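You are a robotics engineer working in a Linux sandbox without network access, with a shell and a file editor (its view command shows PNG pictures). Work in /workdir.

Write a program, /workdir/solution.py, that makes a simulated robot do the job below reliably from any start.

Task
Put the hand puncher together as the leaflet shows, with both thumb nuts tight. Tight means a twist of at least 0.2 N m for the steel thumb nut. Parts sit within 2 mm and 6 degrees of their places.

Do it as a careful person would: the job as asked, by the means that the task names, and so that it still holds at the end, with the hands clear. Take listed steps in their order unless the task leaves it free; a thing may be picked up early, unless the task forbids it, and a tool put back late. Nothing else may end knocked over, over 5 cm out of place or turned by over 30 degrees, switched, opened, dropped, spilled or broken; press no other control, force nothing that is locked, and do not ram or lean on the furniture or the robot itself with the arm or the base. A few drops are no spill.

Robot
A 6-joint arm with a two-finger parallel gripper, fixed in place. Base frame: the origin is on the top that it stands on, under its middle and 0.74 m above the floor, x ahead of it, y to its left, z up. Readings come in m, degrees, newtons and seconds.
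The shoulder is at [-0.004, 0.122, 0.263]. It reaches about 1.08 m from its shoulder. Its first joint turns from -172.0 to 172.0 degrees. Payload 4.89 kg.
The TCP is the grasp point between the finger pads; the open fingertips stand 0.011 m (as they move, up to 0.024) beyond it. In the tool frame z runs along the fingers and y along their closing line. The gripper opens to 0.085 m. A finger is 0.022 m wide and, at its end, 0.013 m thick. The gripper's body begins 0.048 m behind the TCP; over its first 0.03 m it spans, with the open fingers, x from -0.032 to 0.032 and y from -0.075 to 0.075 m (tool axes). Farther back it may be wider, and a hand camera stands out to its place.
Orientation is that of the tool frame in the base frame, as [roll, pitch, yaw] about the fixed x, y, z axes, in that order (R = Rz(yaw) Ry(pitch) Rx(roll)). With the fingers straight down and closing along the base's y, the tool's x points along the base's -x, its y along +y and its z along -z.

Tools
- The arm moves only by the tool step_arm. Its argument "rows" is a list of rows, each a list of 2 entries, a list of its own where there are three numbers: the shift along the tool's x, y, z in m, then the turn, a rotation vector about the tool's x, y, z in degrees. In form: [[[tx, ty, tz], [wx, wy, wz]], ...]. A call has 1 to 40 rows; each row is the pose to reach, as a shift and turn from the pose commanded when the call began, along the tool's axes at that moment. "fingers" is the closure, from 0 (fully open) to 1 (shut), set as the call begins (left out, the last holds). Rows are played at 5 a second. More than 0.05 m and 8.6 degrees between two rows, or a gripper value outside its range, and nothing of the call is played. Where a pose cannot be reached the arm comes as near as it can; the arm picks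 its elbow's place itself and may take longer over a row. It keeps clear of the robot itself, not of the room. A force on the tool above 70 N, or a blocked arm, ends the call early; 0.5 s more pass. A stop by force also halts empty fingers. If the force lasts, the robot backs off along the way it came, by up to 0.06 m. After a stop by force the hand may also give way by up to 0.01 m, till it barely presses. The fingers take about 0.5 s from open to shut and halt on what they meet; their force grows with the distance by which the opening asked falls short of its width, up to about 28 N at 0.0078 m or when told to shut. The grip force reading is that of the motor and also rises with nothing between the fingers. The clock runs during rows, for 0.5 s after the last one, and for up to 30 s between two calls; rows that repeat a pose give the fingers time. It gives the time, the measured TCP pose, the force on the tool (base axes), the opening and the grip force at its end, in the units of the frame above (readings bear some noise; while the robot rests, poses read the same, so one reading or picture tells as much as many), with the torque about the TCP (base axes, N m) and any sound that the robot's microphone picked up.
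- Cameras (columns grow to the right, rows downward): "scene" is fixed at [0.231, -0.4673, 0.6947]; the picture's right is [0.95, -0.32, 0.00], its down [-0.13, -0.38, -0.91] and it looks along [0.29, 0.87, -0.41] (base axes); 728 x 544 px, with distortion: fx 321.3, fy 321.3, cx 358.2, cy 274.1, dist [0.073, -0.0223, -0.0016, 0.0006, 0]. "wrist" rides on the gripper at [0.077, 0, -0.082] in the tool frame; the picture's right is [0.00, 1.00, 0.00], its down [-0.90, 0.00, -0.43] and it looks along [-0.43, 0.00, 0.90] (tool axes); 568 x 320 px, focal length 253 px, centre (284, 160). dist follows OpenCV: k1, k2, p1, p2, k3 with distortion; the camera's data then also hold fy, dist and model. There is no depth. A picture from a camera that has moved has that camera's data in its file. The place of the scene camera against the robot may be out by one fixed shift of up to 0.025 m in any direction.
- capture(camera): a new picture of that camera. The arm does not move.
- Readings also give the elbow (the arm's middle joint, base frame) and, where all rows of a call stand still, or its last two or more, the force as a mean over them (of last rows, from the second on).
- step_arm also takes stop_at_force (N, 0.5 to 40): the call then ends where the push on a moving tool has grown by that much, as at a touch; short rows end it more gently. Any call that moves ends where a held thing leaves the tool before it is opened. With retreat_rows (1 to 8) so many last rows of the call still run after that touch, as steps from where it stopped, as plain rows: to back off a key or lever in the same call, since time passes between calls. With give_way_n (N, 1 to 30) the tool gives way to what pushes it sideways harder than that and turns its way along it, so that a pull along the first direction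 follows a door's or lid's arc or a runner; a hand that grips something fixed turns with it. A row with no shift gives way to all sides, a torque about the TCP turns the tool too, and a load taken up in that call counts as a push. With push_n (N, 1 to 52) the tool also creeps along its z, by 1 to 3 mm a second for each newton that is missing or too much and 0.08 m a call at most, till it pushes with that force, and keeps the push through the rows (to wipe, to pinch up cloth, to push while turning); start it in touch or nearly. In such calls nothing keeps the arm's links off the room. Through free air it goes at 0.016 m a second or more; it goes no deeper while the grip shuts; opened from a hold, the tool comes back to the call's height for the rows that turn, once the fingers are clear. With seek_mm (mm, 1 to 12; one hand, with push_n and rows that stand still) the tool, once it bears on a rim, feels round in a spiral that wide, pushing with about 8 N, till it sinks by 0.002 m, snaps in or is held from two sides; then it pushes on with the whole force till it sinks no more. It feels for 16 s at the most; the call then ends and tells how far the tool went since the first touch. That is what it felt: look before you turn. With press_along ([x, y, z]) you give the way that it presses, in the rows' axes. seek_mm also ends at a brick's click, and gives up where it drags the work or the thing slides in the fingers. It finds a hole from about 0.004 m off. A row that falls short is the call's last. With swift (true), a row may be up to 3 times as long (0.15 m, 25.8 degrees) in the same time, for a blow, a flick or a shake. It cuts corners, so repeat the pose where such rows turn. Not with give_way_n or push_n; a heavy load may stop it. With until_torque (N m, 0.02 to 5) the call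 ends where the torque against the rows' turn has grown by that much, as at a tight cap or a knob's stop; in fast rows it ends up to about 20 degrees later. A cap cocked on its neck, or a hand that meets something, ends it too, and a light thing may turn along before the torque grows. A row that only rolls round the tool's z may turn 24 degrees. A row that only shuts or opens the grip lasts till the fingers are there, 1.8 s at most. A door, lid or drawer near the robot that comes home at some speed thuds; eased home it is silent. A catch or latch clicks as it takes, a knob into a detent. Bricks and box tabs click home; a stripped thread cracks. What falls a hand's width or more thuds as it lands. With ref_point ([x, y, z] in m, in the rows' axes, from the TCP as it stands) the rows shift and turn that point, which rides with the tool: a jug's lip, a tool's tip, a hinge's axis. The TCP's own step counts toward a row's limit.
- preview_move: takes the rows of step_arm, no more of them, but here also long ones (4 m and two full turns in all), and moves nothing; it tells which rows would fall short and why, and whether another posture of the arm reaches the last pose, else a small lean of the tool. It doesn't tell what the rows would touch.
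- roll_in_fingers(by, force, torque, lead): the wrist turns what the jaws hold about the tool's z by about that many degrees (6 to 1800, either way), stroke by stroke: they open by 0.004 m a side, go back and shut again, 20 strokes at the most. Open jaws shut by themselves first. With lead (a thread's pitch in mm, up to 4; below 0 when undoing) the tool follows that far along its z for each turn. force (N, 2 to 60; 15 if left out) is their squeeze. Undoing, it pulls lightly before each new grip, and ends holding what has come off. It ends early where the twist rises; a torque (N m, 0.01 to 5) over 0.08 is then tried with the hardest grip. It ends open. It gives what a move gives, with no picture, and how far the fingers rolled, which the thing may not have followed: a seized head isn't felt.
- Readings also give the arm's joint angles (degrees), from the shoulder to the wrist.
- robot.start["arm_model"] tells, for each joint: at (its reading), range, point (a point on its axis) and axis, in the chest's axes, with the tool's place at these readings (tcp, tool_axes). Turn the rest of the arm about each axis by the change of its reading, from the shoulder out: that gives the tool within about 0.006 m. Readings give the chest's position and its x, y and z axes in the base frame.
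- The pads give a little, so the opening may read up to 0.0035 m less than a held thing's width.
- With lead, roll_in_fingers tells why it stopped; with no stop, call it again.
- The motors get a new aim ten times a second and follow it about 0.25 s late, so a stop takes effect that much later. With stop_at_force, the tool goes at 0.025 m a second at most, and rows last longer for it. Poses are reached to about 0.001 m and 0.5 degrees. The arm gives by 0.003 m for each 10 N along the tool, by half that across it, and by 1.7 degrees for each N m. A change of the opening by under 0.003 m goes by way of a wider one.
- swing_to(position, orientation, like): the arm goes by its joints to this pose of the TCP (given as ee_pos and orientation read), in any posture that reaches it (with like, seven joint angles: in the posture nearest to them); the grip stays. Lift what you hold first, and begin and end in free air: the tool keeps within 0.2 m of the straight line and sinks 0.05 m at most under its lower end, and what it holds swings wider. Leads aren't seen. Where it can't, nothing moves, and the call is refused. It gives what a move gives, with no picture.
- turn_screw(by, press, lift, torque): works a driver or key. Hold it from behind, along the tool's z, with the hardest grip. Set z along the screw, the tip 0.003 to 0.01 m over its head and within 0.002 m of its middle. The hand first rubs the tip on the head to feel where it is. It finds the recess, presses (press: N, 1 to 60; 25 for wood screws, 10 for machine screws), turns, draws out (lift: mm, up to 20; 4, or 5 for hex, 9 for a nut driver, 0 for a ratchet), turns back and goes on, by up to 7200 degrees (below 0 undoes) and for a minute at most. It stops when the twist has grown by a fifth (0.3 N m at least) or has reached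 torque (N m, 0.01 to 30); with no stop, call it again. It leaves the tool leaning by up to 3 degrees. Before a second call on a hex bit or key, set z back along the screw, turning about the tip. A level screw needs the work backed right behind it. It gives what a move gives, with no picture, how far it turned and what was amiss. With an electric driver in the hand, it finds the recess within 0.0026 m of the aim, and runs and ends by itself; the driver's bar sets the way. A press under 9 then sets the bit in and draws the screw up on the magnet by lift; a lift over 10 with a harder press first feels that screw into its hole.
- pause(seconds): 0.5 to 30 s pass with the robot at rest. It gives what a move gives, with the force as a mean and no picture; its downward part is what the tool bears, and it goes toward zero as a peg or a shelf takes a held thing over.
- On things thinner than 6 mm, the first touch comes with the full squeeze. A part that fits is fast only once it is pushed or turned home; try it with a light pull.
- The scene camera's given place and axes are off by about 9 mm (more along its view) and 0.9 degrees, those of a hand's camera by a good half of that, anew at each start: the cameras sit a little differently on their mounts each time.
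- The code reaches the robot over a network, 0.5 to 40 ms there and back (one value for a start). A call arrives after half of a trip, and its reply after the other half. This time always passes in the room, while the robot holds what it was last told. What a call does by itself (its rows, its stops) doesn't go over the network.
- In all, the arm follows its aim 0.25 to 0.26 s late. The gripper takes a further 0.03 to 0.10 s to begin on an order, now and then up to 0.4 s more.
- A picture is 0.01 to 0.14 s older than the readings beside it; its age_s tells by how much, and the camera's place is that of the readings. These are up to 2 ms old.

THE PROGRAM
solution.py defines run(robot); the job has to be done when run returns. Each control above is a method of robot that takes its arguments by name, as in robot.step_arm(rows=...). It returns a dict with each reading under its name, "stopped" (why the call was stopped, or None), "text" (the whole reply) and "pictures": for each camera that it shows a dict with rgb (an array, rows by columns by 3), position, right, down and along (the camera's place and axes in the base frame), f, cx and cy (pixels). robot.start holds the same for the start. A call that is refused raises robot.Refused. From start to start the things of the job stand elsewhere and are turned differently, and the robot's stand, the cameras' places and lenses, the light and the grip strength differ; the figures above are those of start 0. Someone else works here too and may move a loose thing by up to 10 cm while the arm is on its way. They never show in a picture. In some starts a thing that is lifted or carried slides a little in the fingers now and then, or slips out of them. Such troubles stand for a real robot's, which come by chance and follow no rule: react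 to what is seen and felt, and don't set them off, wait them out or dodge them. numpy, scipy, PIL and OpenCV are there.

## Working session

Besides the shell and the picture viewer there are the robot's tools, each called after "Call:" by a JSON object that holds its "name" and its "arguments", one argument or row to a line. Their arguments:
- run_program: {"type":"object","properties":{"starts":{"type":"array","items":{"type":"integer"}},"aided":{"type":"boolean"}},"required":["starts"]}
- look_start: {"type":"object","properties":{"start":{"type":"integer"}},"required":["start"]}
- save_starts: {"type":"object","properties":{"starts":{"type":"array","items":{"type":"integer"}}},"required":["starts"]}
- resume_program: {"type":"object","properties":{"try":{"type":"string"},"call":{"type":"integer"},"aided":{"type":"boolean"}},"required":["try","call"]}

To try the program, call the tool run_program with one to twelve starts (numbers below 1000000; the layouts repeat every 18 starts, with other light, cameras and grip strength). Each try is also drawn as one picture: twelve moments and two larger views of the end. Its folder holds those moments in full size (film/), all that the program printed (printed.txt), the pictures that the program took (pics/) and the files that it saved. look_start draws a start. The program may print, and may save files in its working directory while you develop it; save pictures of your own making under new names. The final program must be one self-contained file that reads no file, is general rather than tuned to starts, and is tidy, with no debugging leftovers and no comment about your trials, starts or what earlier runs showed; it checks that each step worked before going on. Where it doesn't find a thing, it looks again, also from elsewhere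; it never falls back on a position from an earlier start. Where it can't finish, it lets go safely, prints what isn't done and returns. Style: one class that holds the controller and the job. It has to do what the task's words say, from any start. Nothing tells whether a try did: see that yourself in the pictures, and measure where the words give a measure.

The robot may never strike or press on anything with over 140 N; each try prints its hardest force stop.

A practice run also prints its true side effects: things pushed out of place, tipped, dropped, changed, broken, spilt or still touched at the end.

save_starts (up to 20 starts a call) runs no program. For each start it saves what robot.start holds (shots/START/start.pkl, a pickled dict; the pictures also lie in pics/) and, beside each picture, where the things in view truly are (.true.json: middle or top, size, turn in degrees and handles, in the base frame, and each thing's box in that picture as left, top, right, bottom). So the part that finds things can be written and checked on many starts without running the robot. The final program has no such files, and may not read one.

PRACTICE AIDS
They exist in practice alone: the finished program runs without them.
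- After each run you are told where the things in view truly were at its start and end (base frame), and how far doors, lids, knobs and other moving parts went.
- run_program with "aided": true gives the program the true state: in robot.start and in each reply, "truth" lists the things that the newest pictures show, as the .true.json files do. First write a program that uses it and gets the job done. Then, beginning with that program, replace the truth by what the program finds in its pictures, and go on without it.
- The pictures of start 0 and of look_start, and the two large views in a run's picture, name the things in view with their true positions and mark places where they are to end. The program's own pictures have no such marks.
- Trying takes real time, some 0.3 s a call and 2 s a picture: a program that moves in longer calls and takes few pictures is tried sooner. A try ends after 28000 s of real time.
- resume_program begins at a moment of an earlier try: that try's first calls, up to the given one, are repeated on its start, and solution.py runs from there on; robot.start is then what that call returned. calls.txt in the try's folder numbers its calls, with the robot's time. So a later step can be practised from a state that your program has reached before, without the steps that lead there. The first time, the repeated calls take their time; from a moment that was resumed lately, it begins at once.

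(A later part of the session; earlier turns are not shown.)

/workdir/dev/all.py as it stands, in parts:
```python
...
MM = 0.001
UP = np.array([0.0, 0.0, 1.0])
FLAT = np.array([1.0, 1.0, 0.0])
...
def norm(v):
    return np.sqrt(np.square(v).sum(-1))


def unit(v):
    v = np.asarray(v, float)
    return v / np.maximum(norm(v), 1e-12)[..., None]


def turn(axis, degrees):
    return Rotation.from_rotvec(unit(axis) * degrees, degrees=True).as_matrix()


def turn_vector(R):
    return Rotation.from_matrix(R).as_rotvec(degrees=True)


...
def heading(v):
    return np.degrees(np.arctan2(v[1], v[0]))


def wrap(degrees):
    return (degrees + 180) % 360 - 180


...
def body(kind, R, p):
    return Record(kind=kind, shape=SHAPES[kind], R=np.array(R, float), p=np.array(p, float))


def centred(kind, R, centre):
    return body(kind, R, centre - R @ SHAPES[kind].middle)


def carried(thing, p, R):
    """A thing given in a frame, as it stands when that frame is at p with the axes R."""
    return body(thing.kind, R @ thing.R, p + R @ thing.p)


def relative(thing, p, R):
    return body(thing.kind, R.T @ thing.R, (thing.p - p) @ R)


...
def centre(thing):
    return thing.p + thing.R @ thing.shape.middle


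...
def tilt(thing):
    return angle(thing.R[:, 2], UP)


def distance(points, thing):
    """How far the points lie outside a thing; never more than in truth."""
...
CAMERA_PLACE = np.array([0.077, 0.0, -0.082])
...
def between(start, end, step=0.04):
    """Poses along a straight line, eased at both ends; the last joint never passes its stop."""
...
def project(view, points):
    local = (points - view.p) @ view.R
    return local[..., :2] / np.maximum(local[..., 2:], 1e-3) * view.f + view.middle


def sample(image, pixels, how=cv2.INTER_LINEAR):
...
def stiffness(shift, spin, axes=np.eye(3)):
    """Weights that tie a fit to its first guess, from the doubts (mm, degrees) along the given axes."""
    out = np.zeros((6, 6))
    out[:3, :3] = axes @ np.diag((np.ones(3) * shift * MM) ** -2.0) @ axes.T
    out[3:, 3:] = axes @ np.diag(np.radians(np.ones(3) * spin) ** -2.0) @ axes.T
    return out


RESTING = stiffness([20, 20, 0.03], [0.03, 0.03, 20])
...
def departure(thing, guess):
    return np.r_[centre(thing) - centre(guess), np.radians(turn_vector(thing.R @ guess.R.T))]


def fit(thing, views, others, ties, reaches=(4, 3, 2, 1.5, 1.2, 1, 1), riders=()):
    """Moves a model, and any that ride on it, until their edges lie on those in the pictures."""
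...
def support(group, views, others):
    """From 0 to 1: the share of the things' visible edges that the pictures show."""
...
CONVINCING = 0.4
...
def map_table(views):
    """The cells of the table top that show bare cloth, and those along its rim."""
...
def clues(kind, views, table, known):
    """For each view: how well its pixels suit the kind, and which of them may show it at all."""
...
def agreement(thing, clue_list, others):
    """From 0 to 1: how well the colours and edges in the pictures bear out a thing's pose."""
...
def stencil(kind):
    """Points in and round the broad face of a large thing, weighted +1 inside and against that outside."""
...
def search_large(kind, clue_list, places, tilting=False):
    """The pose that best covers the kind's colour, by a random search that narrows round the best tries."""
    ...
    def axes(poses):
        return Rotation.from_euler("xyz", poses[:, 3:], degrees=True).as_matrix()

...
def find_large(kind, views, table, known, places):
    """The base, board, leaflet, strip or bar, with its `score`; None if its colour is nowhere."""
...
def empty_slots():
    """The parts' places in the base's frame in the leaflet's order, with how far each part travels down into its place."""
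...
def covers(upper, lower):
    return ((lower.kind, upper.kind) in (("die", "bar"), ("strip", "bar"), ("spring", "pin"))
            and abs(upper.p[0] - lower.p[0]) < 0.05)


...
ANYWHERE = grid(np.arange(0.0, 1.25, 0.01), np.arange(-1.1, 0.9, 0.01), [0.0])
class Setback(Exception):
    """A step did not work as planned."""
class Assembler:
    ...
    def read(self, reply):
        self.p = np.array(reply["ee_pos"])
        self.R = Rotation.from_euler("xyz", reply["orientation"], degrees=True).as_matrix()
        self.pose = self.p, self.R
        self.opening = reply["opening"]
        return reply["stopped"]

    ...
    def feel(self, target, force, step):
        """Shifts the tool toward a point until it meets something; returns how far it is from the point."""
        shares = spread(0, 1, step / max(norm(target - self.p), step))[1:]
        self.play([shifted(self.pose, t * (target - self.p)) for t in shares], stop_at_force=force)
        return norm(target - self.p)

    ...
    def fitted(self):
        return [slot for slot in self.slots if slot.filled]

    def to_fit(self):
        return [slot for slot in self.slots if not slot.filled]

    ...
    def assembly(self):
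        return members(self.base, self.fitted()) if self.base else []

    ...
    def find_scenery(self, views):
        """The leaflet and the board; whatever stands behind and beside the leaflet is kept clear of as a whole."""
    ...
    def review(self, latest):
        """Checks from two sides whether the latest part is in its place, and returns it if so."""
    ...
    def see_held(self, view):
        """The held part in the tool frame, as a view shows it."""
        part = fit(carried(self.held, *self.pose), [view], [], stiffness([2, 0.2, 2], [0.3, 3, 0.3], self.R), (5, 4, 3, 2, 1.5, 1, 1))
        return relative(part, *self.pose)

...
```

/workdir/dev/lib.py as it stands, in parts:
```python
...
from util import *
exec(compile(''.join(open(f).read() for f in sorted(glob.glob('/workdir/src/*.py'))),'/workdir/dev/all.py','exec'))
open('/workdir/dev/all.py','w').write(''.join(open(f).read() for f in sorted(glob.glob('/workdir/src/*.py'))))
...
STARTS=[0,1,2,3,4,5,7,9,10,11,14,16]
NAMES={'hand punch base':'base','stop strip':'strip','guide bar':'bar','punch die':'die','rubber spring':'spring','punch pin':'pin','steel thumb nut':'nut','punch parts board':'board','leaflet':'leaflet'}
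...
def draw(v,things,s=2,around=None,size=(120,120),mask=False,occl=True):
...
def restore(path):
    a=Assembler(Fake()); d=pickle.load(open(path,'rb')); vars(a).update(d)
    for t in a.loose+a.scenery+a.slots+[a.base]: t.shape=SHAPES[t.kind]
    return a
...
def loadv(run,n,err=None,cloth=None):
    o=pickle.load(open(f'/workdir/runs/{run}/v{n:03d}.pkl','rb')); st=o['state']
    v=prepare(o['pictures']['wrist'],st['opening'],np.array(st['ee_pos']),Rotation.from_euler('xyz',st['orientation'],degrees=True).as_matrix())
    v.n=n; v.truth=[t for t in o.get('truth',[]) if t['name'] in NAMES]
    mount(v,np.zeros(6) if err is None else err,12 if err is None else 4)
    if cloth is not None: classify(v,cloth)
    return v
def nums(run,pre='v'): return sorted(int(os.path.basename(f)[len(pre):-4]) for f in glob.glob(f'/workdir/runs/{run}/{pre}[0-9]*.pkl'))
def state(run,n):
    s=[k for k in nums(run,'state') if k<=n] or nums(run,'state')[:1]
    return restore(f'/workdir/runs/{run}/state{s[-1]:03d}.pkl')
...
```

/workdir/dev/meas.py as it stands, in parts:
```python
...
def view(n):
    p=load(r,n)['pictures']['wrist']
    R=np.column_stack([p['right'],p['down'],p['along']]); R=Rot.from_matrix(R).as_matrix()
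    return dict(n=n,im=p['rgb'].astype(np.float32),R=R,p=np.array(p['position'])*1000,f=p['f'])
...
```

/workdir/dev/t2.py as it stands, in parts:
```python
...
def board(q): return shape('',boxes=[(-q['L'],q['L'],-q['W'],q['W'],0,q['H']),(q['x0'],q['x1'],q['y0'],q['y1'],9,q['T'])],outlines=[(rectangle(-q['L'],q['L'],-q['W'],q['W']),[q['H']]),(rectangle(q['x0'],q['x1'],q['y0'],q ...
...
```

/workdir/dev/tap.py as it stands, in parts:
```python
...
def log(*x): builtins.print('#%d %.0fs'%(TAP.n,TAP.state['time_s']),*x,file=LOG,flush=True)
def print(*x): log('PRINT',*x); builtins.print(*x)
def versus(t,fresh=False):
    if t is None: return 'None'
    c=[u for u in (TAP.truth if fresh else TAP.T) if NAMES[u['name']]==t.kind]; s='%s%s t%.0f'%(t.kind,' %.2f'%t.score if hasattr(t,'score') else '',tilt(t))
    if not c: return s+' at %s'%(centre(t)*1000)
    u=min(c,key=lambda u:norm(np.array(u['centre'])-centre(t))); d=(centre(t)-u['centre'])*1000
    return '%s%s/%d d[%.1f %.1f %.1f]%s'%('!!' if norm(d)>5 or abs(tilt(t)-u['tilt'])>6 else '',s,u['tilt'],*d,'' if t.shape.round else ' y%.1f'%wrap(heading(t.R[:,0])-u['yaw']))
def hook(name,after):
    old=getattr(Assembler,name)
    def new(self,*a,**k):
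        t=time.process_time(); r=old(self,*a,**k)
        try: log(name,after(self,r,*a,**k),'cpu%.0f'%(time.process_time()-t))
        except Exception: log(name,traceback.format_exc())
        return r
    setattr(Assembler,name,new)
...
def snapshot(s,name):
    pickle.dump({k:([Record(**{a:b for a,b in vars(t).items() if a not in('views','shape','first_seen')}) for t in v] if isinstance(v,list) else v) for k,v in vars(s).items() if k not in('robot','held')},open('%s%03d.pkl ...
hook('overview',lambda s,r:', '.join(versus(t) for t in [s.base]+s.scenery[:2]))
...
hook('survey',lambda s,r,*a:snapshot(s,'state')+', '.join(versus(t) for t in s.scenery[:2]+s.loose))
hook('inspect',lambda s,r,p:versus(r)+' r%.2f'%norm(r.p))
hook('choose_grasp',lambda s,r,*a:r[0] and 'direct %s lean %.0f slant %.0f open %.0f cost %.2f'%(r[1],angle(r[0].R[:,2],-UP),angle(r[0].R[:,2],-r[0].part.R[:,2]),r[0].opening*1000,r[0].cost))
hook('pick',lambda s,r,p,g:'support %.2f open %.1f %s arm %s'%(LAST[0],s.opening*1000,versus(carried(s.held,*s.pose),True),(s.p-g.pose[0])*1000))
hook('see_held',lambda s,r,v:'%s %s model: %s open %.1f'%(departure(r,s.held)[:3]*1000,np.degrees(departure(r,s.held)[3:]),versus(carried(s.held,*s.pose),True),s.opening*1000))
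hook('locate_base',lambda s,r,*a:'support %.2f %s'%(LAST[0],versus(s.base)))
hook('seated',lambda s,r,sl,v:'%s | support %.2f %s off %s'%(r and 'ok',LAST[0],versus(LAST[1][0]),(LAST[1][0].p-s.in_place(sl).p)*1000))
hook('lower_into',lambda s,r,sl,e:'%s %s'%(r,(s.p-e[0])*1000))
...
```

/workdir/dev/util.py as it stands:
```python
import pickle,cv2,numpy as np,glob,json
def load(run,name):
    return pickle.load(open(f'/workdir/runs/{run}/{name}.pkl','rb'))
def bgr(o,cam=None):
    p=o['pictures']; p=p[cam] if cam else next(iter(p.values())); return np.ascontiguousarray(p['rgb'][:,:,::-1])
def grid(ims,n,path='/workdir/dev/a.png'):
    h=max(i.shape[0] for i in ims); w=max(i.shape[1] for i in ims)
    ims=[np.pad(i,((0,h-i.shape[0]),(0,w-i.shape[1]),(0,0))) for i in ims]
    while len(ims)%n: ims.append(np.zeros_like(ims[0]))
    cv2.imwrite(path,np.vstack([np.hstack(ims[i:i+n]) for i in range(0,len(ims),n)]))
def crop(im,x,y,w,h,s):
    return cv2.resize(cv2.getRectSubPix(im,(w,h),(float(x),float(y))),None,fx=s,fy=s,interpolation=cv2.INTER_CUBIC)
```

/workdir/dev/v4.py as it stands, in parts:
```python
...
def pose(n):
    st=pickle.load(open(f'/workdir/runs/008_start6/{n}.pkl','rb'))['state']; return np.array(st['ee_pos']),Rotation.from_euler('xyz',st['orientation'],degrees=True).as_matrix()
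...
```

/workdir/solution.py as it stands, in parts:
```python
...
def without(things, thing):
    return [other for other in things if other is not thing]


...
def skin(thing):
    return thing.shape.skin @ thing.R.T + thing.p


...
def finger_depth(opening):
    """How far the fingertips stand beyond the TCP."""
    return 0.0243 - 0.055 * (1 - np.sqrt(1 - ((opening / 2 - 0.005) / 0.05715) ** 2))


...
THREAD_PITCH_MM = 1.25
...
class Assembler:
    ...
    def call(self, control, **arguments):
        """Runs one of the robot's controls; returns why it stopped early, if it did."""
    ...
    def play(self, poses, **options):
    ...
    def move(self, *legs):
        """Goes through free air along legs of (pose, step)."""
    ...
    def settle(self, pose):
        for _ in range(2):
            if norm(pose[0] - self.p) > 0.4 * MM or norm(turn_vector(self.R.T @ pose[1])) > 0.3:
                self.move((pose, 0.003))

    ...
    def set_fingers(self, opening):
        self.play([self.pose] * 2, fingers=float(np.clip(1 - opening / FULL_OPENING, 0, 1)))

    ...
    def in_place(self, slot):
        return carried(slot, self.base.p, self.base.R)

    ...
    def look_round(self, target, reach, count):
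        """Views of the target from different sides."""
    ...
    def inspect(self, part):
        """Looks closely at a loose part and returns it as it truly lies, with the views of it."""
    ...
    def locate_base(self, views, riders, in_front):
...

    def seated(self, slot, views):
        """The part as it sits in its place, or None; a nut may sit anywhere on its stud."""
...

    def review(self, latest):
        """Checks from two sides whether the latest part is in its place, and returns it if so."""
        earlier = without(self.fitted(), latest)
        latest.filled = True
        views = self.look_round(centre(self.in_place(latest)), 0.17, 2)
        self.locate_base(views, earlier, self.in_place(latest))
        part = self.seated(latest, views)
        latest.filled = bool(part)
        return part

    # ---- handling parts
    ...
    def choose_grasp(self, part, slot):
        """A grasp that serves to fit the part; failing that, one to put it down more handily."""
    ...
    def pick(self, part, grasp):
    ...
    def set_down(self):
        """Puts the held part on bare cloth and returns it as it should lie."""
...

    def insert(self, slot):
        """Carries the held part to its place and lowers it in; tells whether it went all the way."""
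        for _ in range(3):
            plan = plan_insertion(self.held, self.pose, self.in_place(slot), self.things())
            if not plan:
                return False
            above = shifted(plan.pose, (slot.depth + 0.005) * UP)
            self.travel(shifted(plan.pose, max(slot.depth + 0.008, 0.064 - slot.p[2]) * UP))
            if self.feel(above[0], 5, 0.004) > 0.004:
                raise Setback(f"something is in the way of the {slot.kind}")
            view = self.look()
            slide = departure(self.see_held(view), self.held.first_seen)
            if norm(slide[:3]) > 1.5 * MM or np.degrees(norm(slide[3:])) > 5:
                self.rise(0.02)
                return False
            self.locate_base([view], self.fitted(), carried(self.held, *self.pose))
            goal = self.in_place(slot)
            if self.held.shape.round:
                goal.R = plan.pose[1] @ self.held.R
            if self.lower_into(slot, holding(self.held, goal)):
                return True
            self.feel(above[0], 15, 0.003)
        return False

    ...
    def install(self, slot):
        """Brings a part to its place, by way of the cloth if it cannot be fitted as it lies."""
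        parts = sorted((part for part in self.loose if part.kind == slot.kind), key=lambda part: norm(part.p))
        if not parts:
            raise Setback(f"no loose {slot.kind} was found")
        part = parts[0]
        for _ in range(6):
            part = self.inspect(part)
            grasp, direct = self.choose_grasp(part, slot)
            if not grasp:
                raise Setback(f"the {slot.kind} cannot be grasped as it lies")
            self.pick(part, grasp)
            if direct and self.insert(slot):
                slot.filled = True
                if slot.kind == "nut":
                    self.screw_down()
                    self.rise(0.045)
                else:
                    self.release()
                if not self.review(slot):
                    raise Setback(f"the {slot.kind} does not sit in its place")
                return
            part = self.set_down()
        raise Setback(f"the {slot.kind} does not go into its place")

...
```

```bash
cd /workdir && cat > dev/ed.py <<'EOF'
def sub(f,a,b,n=1):
    f='/workdir/src/'+{'G':'10_geometry','A':'20_arm','V':'30_vision','F':'35_finding','P':'40_planning','J':'50_job'}.get(f,f)+'.py' if len(f)==1 else f
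    s=open(f).read(); assert s.count(a)>=1,(f,a); open(f,'w').write(s.replace(a,b,n))
EOF
cd dev && python3 - <<'EOF'
from ed import sub
sub('F','''def map_table(views):
    """The cells of the table top that show bare cloth, and those along its rim."""''','''def map_table(views, parts=()):
    """The cells of the table top that are bare cloth once the parts are gone, their rim and their convex hull."""''')
sub('F','''    rim = bare & ~ndimage.binary_erosion(bare)
    return Record(cells=cells[bare], rim=cells[rim], to_rim=KDTree(cells[rim]).query)
''','''    hull = ConvexHull(cells[bare][:, :2]).equations
    for part in parts:
        bare |= (distance(cells + centre(part)[2] * UP, part) < 0.02) & within(hull, cells)
    rim = bare & ~ndimage.binary_erosion(bare)
    return Record(cells=cells[bare], rim=cells[rim], to_rim=KDTree(cells[rim]).query, hull=hull)


def within(hull, points):
    return np.all([points[..., :2] @ side[:2] + side[2] < 0 for side in hull], axis=0)
''')
sub('F','''    region = ConvexHull(table.rim[:, :2]).equations
''','')
sub('F','''spots[(spots[:, :2] @ region[:, :2].T + region[:, 2] < 0).all(1) & (norm(spots) > 0.25)]''','''spots[within(table.hull, spots) & (norm(spots) > 0.25)]''')
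sub('F','''        if kind == "leaflet":
            worth -= 10''','''        worth -= 10 * (to_places(poses[:, :3])[0] > 0.025)
        if kind == "leaflet":
            worth -= 10''')
sub('F','''    random = np.random.default_rng(0)
''','''    random, to_places = np.random.default_rng(0), KDTree(places).query
''')
sub('J','''        self.scenery = []
        for kind in ("leaflet", "board"):
            thing = find_large(kind, views, None, self.scenery + self.assembly(), ANYWHERE)
            if not thing or thing.score < 0.3:
                raise Setback(f"the {kind} is nowhere to be seen")
            self.scenery.append(thing)
        self.scenery.append(body("clutter", self.scenery[0].R, self.scenery[0].p))
''','''        self.table, found = map_table(views), []
        for kind in ("leaflet", "board"):
            thing = find_large(kind, views, None, found + self.assembly(), ANYWHERE[within(self.table.hull, ANYWHERE)])
            if not thing or thing.score < 0.3:
                raise Setback(f"the {kind} is nowhere to be seen")
            found.append(thing)
        self.scenery = found + [body("clutter", found[0].R, found[0].p)]
''')
sub('J','''            self.table = map_table(far_views + views)
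            self.find_scenery''','''            self.find_scenery''')
sub('J','''            if len(self.loose) == len(self.to_fit()):
                return
''','''            self.table = map_table(far_views + views, self.loose)
            if len(self.loose) == len(self.to_fit()):
                return
''')
EOF
cat > t17.py <<'EOF'
from lib import *
for run in sys.argv[1:]:
    N=nums(run); a=state(run,1); V=[loadv(run,k,None,a.cloth) for k in N[:3]]
    T=[t for k in N[:25] for t in pickle.load(open(f'/workdir/runs/{run}/v{k:03d}.pkl','rb'))['truth'] if t['name']=='leaflet']
    a.slots=empty_slots()
    try: a.find_scenery(V)
    except Setback as e: print(run,e); continue
    l=a.scenery[0]; h=a.table.hull
    print(run,'%.2f'%l.score,T and (centre(l)-T[0]['centre'])*1000,T and wrap(heading(l.R[:,0])-T[0]['yaw']),'inside by',T and -(h[:,:2]@T[0]['centre'][:2]+h[:,2]).max(),'board %.2f'%a.scenery[1].score)
EOF
python3 t17.py 009_start18 009_start19 009_start21 009_start27
```

```text
009_start18 0.63 [14.94  -3.154 -0.5  ] -0.005496257398107218 inside by 0.24134110544564102 board 0.53
009_start19 0.82 [-0.803 19.087 -0.5  ] 0.13004552807134928 inside by 0.21977604277935747 board 0.77
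009_start21 the leaflet is nowhere to be seen
009_start27 0.79 [-4.13   3.788 -0.5  ] 0.20524276247596163 inside by 0.12380816160575756 board 0.81
```

```bash
cd /workdir/dev && cat > v10.py <<'EOF'
from lib import *
run='009_start21'; N=nums(run); a=state(run,1); V=[loadv(run,k,None,a.cloth) for k in N[:3]]
T=[t for k in N[:25] for t in pickle.load(open(f'/workdir/runs/{run}/v{k:03d}.pkl','rb'))['truth'] if t['name']=='leaflet'][0]
tr=centred('leaflet',turn(UP,T['yaw']),np.array(T['centre']))
tb=map_table(V); pl=ANYWHERE[within(tb.hull,ANYWHERE)]
cl=clues('leaflet',V,None,[a.base]); r=search_large('leaflet',cl,pl); print(r.p,heading(r.R[:,0]),tr.p,T['yaw'],agreement(tr,cl,[]),agreement(fit(tr,V,[],RESTING,(12,9,6,4,3,2,1)),cl,[]))
pts,w=stencil('leaflet'); maps=[cv2.blur(c.suits-0.4*c.usable,(3,3)) for c in cl]
for t in (r,tr): print([sample(m,project(c.view,pts@t.R.T+t.p))@w for c,m in zip(cl,maps)])
tile([draw(v,[r,tr],1,occl=False) for v in V]+[np.uint8(255*np.dstack([v.colour['white']]*3)) for v in V],3)
EOF
python3 v10.py
```

```text
[ 0.88 -0.34  0.  ] -42.43245851686631 [ 0.875 -0.344  0.001] 171.0 0.6255867299705133 0.6944519313817313
[np.float64(0.20735688868701493), np.float64(0.15076076343023692), np.float64(0.2997206021288134)]
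[np.float64(0.26129266589778294), np.float64(0.15904668427387111), np.float64(0.19514178955264178)]
```

```bash
cd /workdir/dev && cat > t18.py <<'EOF'
from lib import *
for s in STARTS:
    T={}
    for f in glob.glob(f'/workdir/runs/007_start{s}/*.pkl'):
        for t in pickle.load(open(f,'rb')).get('truth',[]): T[t['name']]=t
    l,b,ba=T['leaflet'],T['punch parts board'],T['hand punch base']; R=turn(UP,l['yaw'])
    print(s,'board in leaflet frame',((np.array(b['centre'])-l['centre'])@R)[:2],'base',((np.array(ba['centre'])-l['centre'])@R)[:2], [k for k in T if k not in NAMES])
EOF
python3 t18.py
```

```text
0 board in leaflet frame [ 0.026 -0.295] base [ 0.465 -0.263] ['large printing plate', 'plate cleaner bottle']
1 board in leaflet frame [-0.082 -0.328] base [ 0.262 -0.409] ['plate cleaner cap', 'plate cleaner flip lid', 'plate cleaner bottle']
2 board in leaflet frame [-0.081 -0.296] base [ 0.292 -0.38 ] []
3 board in leaflet frame [ 0.041 -0.352] base [ 0.479 -0.277] ['large printing plate', 'plate cleaner cap', 'plate cleaner flip lid', 'plate cleaner bottle']
4 board in leaflet frame [-0.051 -0.352] base [ 0.294 -0.385] ['large printing plate', 'plate cleaner cap', 'plate cleaner flip lid', 'plate cleaner bottle']
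5 board in leaflet frame [-0.063 -0.355] base [ 0.225 -0.375] ['plate cleaner cap', 'plate cleaner flip lid', 'plate cleaner bottle']
7 board in leaflet frame [-0.063 -0.335] base [ 0.356 -0.346] ['plate cleaner cap', 'plate cleaner flip lid', 'plate cleaner bottle']
9 board in leaflet frame [-0.026 -0.302] base [ 0.38  -0.321] ['plate cleaner bottle', 'plate cleaner cap', 'plate cleaner flip lid']
10 board in leaflet frame [-0.018 -0.372] base [ 0.406 -0.346] ['large printing plate']
11 board in leaflet frame [-0.094 -0.289] base [ 0.305 -0.334] ['large printing plate', 'plate cleaner bottle', 'plate cleaner cap']
14 board in leaflet frame [-0.119 -0.287] base [ 0.225 -0.321] ['plate cleaner cap', 'plate cleaner flip lid', 'plate cleaner bottle', 'large printing plate']
16 board in leaflet frame [ 0.017 -0.344] base [ 0.404 -0.278] ['plate cleaner bottle', 'plate cleaner cap']
```

```bash
cd /workdir/dev && cat > t19.py <<'EOF'
import re,sys,numpy as np
out=[]
for run in sys.argv[1:]:
    first=None
    for l in open(f'/workdir/runs/{run}/log.txt'):
        m=re.match(r'#(\d+) \d+s see_held \[(.*?)\] \[(.*?)\] model: (!!)?(\w+) t(\d+)/(\d+) d\[(.*?)\]',l)
        if ' pick ' in l: first=last
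        if m:
            last=[np.array(m[k].split(),float) for k in (2,3,8)]+[int(m[7])]
            if first:
                d=last[0]-first[0]; out.append((abs(d[0]*.78+d[2]*.62),abs(-d[0]*.62+d[2]*.78),np.linalg.norm(last[1]-first[1]),last[2][2]-first[2][2],last[3],m[5],run[-2:],m[1]))
        if ' inspect ' in l: first=None
for o in sorted(out)[-14:]: print('across %.2f along %.2f spin %.1f truedz %.1f'%o[:4],*o[4:])
print(len(out),'spin',sorted(round(o[2],1) for o in out)[-8:])
EOF
python3 t19.py 009_start18 009_start19 009_start21 009_start27; cd ..; grep -h "seated" runs/009*/log.txt | sed -E 's/.*seated (\w+) \| support ([0-9.]+) (!!)?(\w+).*/\4 \1 \3 \2/' | sort | awk '{k=$1" "$2" "(NF==4?$3:""); a[k]=a[k]" "$NF} END{for(k in a)print k,a[k]}' | sort
```

```text
across 0.48 along 1.78 spin 0.8 truedz 0.4 0 die 21 117
across 0.53 along 0.31 spin 4.3 truedz -0.2 1 spring 27 477
across 0.65 along 0.92 spin 1.0 truedz 0.6 0 die 18 45
across 0.75 along 2.29 spin 2.9 truedz 0.7 12 pin 18 498
across 0.77 along 0.12 spin 0.3 truedz 0.8 0 strip 27 258
across 0.81 along 1.10 spin 0.7 truedz 1.4 2 pin 18 582
across 0.83 along 2.05 spin 3.3 truedz 0.6 0 die 21 96
across 1.01 along 1.29 spin 3.5 truedz -0.3 5 pin 19 648
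across 1.07 along 1.00 spin 2.1 truedz 0.1 3 pin 19 690
across 1.36 along 0.77 spin 0.9 truedz 0.8 0 strip 27 235
across 1.41 along 1.90 spin 0.7 truedz 4.1 0 strip 27 133
across 1.51 along 0.98 spin 1.7 truedz 0.6 0 pin 19 627
across 1.80 along 2.62 spin 0.2 truedz 3.0 0 strip 27 212
across 2.06 along 2.75 spin 1.1 truedz 7.1 1 bar 18 231
54 spin [np.float64(1.7), np.float64(2.0), np.float64(2.1), np.float64(2.9), np.float64(3.4), np.float64(3.5), np.float64(3.5), np.float64(4.3)]
bar None !!  0.34
bar ok   0.82 0.82 0.89 0.90
die None !!  0.52 0.55
die ok   0.85 0.86 0.87 0.87 0.87 0.87 0.88
die ok !!  0.44
nut ok   0.69 0.69 0.72 0.72 0.72 0.73 0.73 0.74 0.74 0.74 0.74 0.75 0.75 0.77 0.77 0.78 0.78 0.78 0.79 0.80 0.80 0.81 0.81 0.82 0.83 0.83
pin None !!  0.17 0.20 0.21 0.22 0.24
pin ok   0.75 0.79 0.80 0.80 0.81 0.81 0.82 0.82
spring None !!  0.31
spring ok   0.86 0.87 0.87 0.87 0.87 0.88 0.89 0.89
strip None !!  0.08 0.09 0.10
strip ok   0.92 0.92 0.93 0.94
```

```bash
cd /workdir/dev && python3 - <<'EOF'
from ed import sub
# ---- leaflet faces the board
sub('F','def search_large(kind, clue_list, places, tilting=False):','def search_large(kind, clue_list, places, tilting, fronting):')
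sub('F','''    eye = np.mean([clue.view.p for clue in clue_list], axis=0)
''','')
sub('F','''        if kind == "leaflet":
            worth -= 10 * (((eye - poses[:, :3]) * axes(poses)[:, :, 1]).sum(1) > 0)
''','''        if fronting:
            worth -= 10 * ((unit(poses[:, :3] - fronting.p) * axes(poses)[:, :, 1]).sum(1) < 0.7)
''')
sub('F','''def find_large(kind, views, table, known, places):
    """The base, board, leaflet, strip or bar, with its `score`; None if its colour is nowhere."""''','''def find_large(kind, views, table, known, places, fronting=None):
    """The base, board, leaflet, strip or bar, with its `score`; None if its colour is nowhere.

    It is sought at the given places, and with its front toward the thing `fronting` if there is one.
    """''')
sub('F','search_large(kind, clue_list, places, tilting)\n    if not','search_large(kind, clue_list, places, tilting, fronting)\n    if not')
sub('F','for yaw in (0,) if kind == "leaflet" else (0, 180):','for yaw in (0,) if fronting else (0, 180):')
sub('J','''        """The leaflet and the board; whatever stands behind and beside the leaflet is kept clear of as a whole."""
        self.table, found = map_table(views), []
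        for kind in ("leaflet", "board"):
            thing = find_large(kind, views, None, found + self.assembly(), ANYWHERE[within(self.table.hull, ANYWHERE)])
            if not thing or thing.score < 0.3:
                raise Setback(f"the {kind} is nowhere to be seen")
            found.append(thing)
        self.scenery = found + [body("clutter", found[0].R, found[0].p)]
''','''        """The board and the leaflet that faces it; whatever stands beside the leaflet is kept clear of as a whole."""
        self.table, found = map_table(views), []
        places = ANYWHERE[within(self.table.hull, ANYWHERE)]
        for kind in ("board", "leaflet"):
            thing = find_large(kind, views, None, found + self.assembly(), places, *found)
            if not thing or thing.score < 0.3:
                raise Setback(f"the {kind} is nowhere to be seen")
            found.append(thing)
        self.board, leaflet = found
        self.scenery = [self.board, leaflet, body("clutter", leaflet.R, leaflet.p)]
''')
sub('J','self.scenery[1].p','self.board.p',9)
sub('J','self.cloth = self.table = self.base = self.held = None','self.cloth = self.table = self.board = self.base = self.held = None')
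# ---- colour share
sub('F','''def agreement(thing, clue_list, others):
    """From 0 to 1: how well the colours and edges in the pictures bear out a thing's pose."""
''','''def colour_shares(thing, clue_list):
    """The share of a thing's colour within its outline, and in a ring round it."""
''')
sub('F','''    inner, ring = totals[:, 0] / (totals[:, 1] + [40, 20])
''','''    return totals[:, 0] / (totals[:, 1] + [40, 20])


def agreement(thing, clue_list, others):
    """From 0 to 1: how well the colours and edges in the pictures bear out a thing's pose."""
    inner, ring = colour_shares(thing, clue_list)
''')
sub('J','''        part.score = support([part], views, others)
        part.rise = part.p[2] - planned.p[2]
        if (part.score > CONVINCING and norm((part.p - planned.p) * FLAT) < 2 * MM and -2 * MM < part.rise < play + 2 * MM
                and tilt(part) < 6):
            return part
''','''        part.rise = part.p[2] - planned.p[2]
        shown = support([part], views, others) > 0.55 and colour_shares(part, clues(slot.kind, views, None, []))[0] > 0.2
        if shown and norm((part.p - planned.p) * FLAT) < 2 * MM and -2 * MM < part.rise < play + 2 * MM and tilt(part) < 6:
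            return part
''')
# ---- rows
sub('J','''        while poses:
''','''        while poses:
            if norm(poses[0][0] - self.p) > 0.035 or norm(turn_vector(self.R.T @ poses[0][1])) > 6:
                poses = between(self.pose, poses[0]) + poses[1:]
''')
# ---- review of everything that shows
sub('P','''    return ((lower.kind, upper.kind) in (("die", "bar"), ("strip", "bar"), ("spring", "pin"))
            and abs(upper.p[0] - lower.p[0]) < 0.05)''','''    return ((lower.kind, upper.kind) in (("die", "bar"), ("strip", "bar"), ("bar", "nut"), ("spring", "pin"))
            and (lower.kind != "spring" or upper.p[0] == lower.p[0]))''')
sub('J','''        if self.calibrated:
            self.review((self.to_fit() or self.slots[::-1])[0])
''','''        if self.calibrated:
            self.review_all()
''')
sub('J','''    # ---- handling parts
''','''    def review_all(self):
        """Checks the places of the parts that show, and those that are to be filled next."""
        next_kinds = [slot.kind for slot in self.to_fit()[:1]]
        for slot in self.slots[::-1]:
            if (slot.filled or slot.kind in next_kinds) and not any(covers(upper, slot) for upper in self.fitted()):
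                self.review(slot)

    # ---- handling parts
''')
sub('J','''        latest.filled = bool(part)
''','''        latest.filled, latest.tight = bool(part), bool(part) and latest.tight
''')
sub('J','if slot and (part.kind == "pin" or tilt(part) < 1):','if slot and (part.kind in ("strip", "bar", "pin") or tilt(part) < 1):')
# ---- slides
sub('J','''        part = fit(carried(self.held, *self.pose), [view], [], stiffness([2, 0.2, 2], [0.3, 3, 0.3], self.R), (5, 4, 3, 2, 1.5, 1, 1))
        return relative(part, *self.pose)
''','''        ties = stiffness([2, 0.2, 2], [0.3, 3, 0.3], self.R)
        fits = [fit(carried(self.held, self.p - sunk * MM * UP, self.R), [view], [], ties) for sunk in (0, -2, 2.5, 5, 7.5, 10)]
        return relative(max(fits, key=lambda part: support([part], [view], [])), *self.pose)

    def follow_slide(self, view):
        """Allows for a held part having sunk in the fingers; tells whether it is still held well enough to fit it."""
        seen, down = self.see_held(view), -UP @ self.R
        slide = departure(seen, self.held.first_seen)
        across = unit(np.cross([0, 1, 0], centre(seen) - CAMERA_PLACE))
        if abs(slide[:3] @ across) < 1.2 * MM:
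            return np.degrees(norm(slide[3:])) < 6
        sunk = slide[:3] @ across / max(down @ across, 0.1)
        self.held.p, self.held.first_seen = self.held.p + np.clip(sunk, 0, 0.012) * down, seen
        return 0 < sunk < 0.009 and down @ across > 0.4 and np.degrees(norm(slide[3:])) < 4
''')
sub('J','''            slide = departure(self.see_held(view), self.held.first_seen)
            if norm(slide[:3]) > 1.5 * MM or np.degrees(norm(slide[3:])) > 5:
''','''            if not self.follow_slide(view):
''')
sub('J','''max(slot.depth + 0.008, 0.064 - slot.p[2]) * UP))
            if self.feel(above[0], 5, 0.004) > 0.004:''','''max(slot.depth + 0.016, 0.07 - slot.p[2]) * UP))
            if self.feel(above[0], 5, 0.004) > 0.008:''')
sub('J','''            self.feel(above[0], 15, 0.003)
        return False''','''            self.feel(self.p + (slot.depth + 0.005) * UP, 15, 0.003)
        return False''')
sub('A','''TALLEST_PART) < 0.012 for pose''','''TALLEST_PART) < (0.018 if held else 0.012) for pose''')
sub('J','nut.rise < 1.5 * MM','nut.rise < 3 * MM')
EOF
python3 -c "
from lib import *
print(unit(np.cross([0,1,0],np.array([0,0,.015])-CAMERA_PLACE)))
"
sed -i 's/l=a.scenery\[0\]/l=a.scenery[1]/; s/a.scenery\[1\].score/a.board.score/' t17.py; python3 t17.py 009_start18 009_start19 009_start21 009_start27
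```

```text
[ 0.783 -0.     0.622]
009_start18 0.63 [14.942 -3.153 -0.5  ] -0.005116071187359239 inside by 0.24134110544564102 board 0.53
009_start19 0.82 [-0.801 19.087 -0.5  ] 0.13009098199182745 inside by 0.21977604277935747 board 0.77
009_start21 0.68 [-1.966 -6.205 -0.499] -0.006740278740323902 inside by 0.10907318691424706 board 0.71
009_start27 0.79 [-4.13  3.79 -0.5 ] 0.2048802441480575 inside by 0.12380816160575756 board 0.81
```

```bash
cd /workdir/dev && python3 - <<'EOF'
from ed import sub
sub('J','''        earlier = without(self.fitted(), latest)
        latest.filled = True
        views = self.look_round(centre(self.in_place(latest)), 0.17, 2)
        self.locate_base(views, earlier, self.in_place(latest))
        part = self.seated(latest, views)
        latest.filled, latest.tight = bool(part), bool(part) and latest.tight
        return part
''','''        believed, slot.filled = slot.filled, True
        try:
            views = self.look_round(centre(self.in_place(slot)), 0.17, 2)
        finally:
            slot.filled = believed
        self.locate_base(views, without(self.fitted(), slot), self.in_place(slot))
        part = self.seated(slot, views)
        slot.filled, slot.tight = bool(part), bool(part) and slot.tight
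        return part
''')
sub('J','''    def review(self, latest):
        """Checks from two sides whether the latest part is in its place, and returns it if so."""''','''    def review(self, slot):
        """Checks from two sides whether a place holds its part, and returns the part if so."""''')
sub('J','''                raise Setback(f"the {slot.kind} cannot be grasped as it lies")
''','''                self.make_room(part)
                continue
''')
sub('J','''    def insert(self, slot):
''','''    def make_room(self, part):
        """Moves a close neighbour of a part that cannot be grasped."""
        def gap(other):
            return distance(skin(other), part).min()

        for other in sorted((other for other in without(self.loose, part) if gap(other) < 0.06), key=gap):
            other = self.inspect(other)
            grasp, _ = self.choose_grasp(other, None)
            if grasp:
                self.pick(other, grasp)
                self.set_down()
                return
        raise Setback(f"the {part.kind} cannot be grasped as it lies")

    def insert(self, slot):
''')
sub('/workdir/dev/tap.py',"hook('see_held',","hook('follow_slide',lambda s,r,v:'%s %s'%(r,versus(carried(s.held,*s.pose),True)))\nhook('see_held',")
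sub('/workdir/dev/tap.py',"'%s | support %.2f %s off %s'%(r and 'ok',LAST[0],","'%s | support %.2f colour %.2f %s off %s'%(r and 'ok',LAST[0],colour_shares(LAST[1][0],clues(sl.kind,v,None,[]))[0],")
sub('/workdir/dev/tap.py',"return r\ndef snapshot","return r\n_pick=Assembler.pick\ndef snapshot")
sub('/workdir/dev/tap.py',"_pick=Assembler.pick\n","")
sub('/workdir/dev/tap.py',"lambda s,r,p:versus(r)+' r%.2f'%norm(r.p))","lambda s,r,p:snapshot(s,'state')+versus(r)+' r%.2f'%norm(r.p))")
sub('/workdir/dev/tap.py',"if a not in('views','shape','first_seen')}) for t in v] if isinstance(v,list) else v) for k,v in vars(s).items() if k not in('robot','held')}","if a not in('views','shape','first_seen','terms')}) for t in v] if isinstance(v,list) else v) for k,v in vars(s).items() if k not in('robot','held') and (k!='table' or name=='state')}")
sub('/workdir/dev/lib.py',"    for t in a.loose+a.scenery+a.slots+[a.base]","    a.board=[t for t in a.scenery if t.kind=='board'][0]\n    for t in a.loose+a.scenery+a.slots+[a.base]")
EOF
cat > lab.py <<'EOF'

_es=empty_slots
def empty_slots(): return [s for s in _es() if s.kind in('strip','bar','nut')][:3]
def _screw(self):
    self.held=None; z0=self.p[2]
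    for _ in range(4):
        if self.call("roll_in_fingers",by=1800,force=15,torque=0.1,lead=THREAD_PITCH_MM): break
    log('TEXT',TAP.state['text'][-700:].replace('\n',' | '))
    nut=self.in_place(self.slots[2]); R0=self.R
    self.set_fingers(0.04)
    for h,yaw in ((2.5,0),(2.5,-40),(6,0),(1,0)):
        self.move(((nut.p+(h*MM+finger_depth(0.0268))*UP,turn(UP,yaw+60)@R0),0.003)); self.settle((nut.p+(h*MM+finger_depth(0.0268))*UP,self.R))
        self.set_fingers(0); self.play([self.pose]*3); out=[TAP.state['wrist_torque'][2]]; g=TAP.state['grip_force'],TAP.state['opening'],TAP.state['ft_force']
        for k in range(10):
            self.call('step_arm',rows=[[[0,0,0],[0,0,2]],[[0,0,0],[0,0,4]],[[0,0,0],[0,0,4]]],until_torque=0.45)
            out.append(TAP.state['wrist_torque'][2])
            if abs(out[-1])>0.42: break
        log('TORQUE',h,yaw,g,out)
        self.set_fingers(0.04)
    raise KeyboardInterrupt
Assembler.screw_down=_screw
_run=run
def run(robot):
    try: _run(robot)
    except KeyboardInterrupt: pass
EOF
cat > build.sh <<'EOF'
#!/bin/sh
cd /workdir
if [ "$1" = dev ]; then cat src/*.py dev/tap.py $2 > solution.py; else cat src/*.py > solution.py; fi
python3 -m py_compile solution.py && wc -l solution.py
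EOF
./build.sh dev dev/lab.py; df -h /workdir | tail -1; du -sh /workdir/runs; ls -la /workdir/runs/009_start18/state030.pkl /workdir/runs/009_start18/v004.pkl
```

```text
1656 solution.py
/dev/vda        252G  2.5G   79G   3% /
1.1G	/workdir/runs
-rw-r--r-- 1 agent agent 584308 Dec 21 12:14 /workdir/runs/009_start18/state030.pkl
-rw-r--r-- 1 agent agent 551058 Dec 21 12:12 /workdir/runs/009_start18/v004.pkl
```

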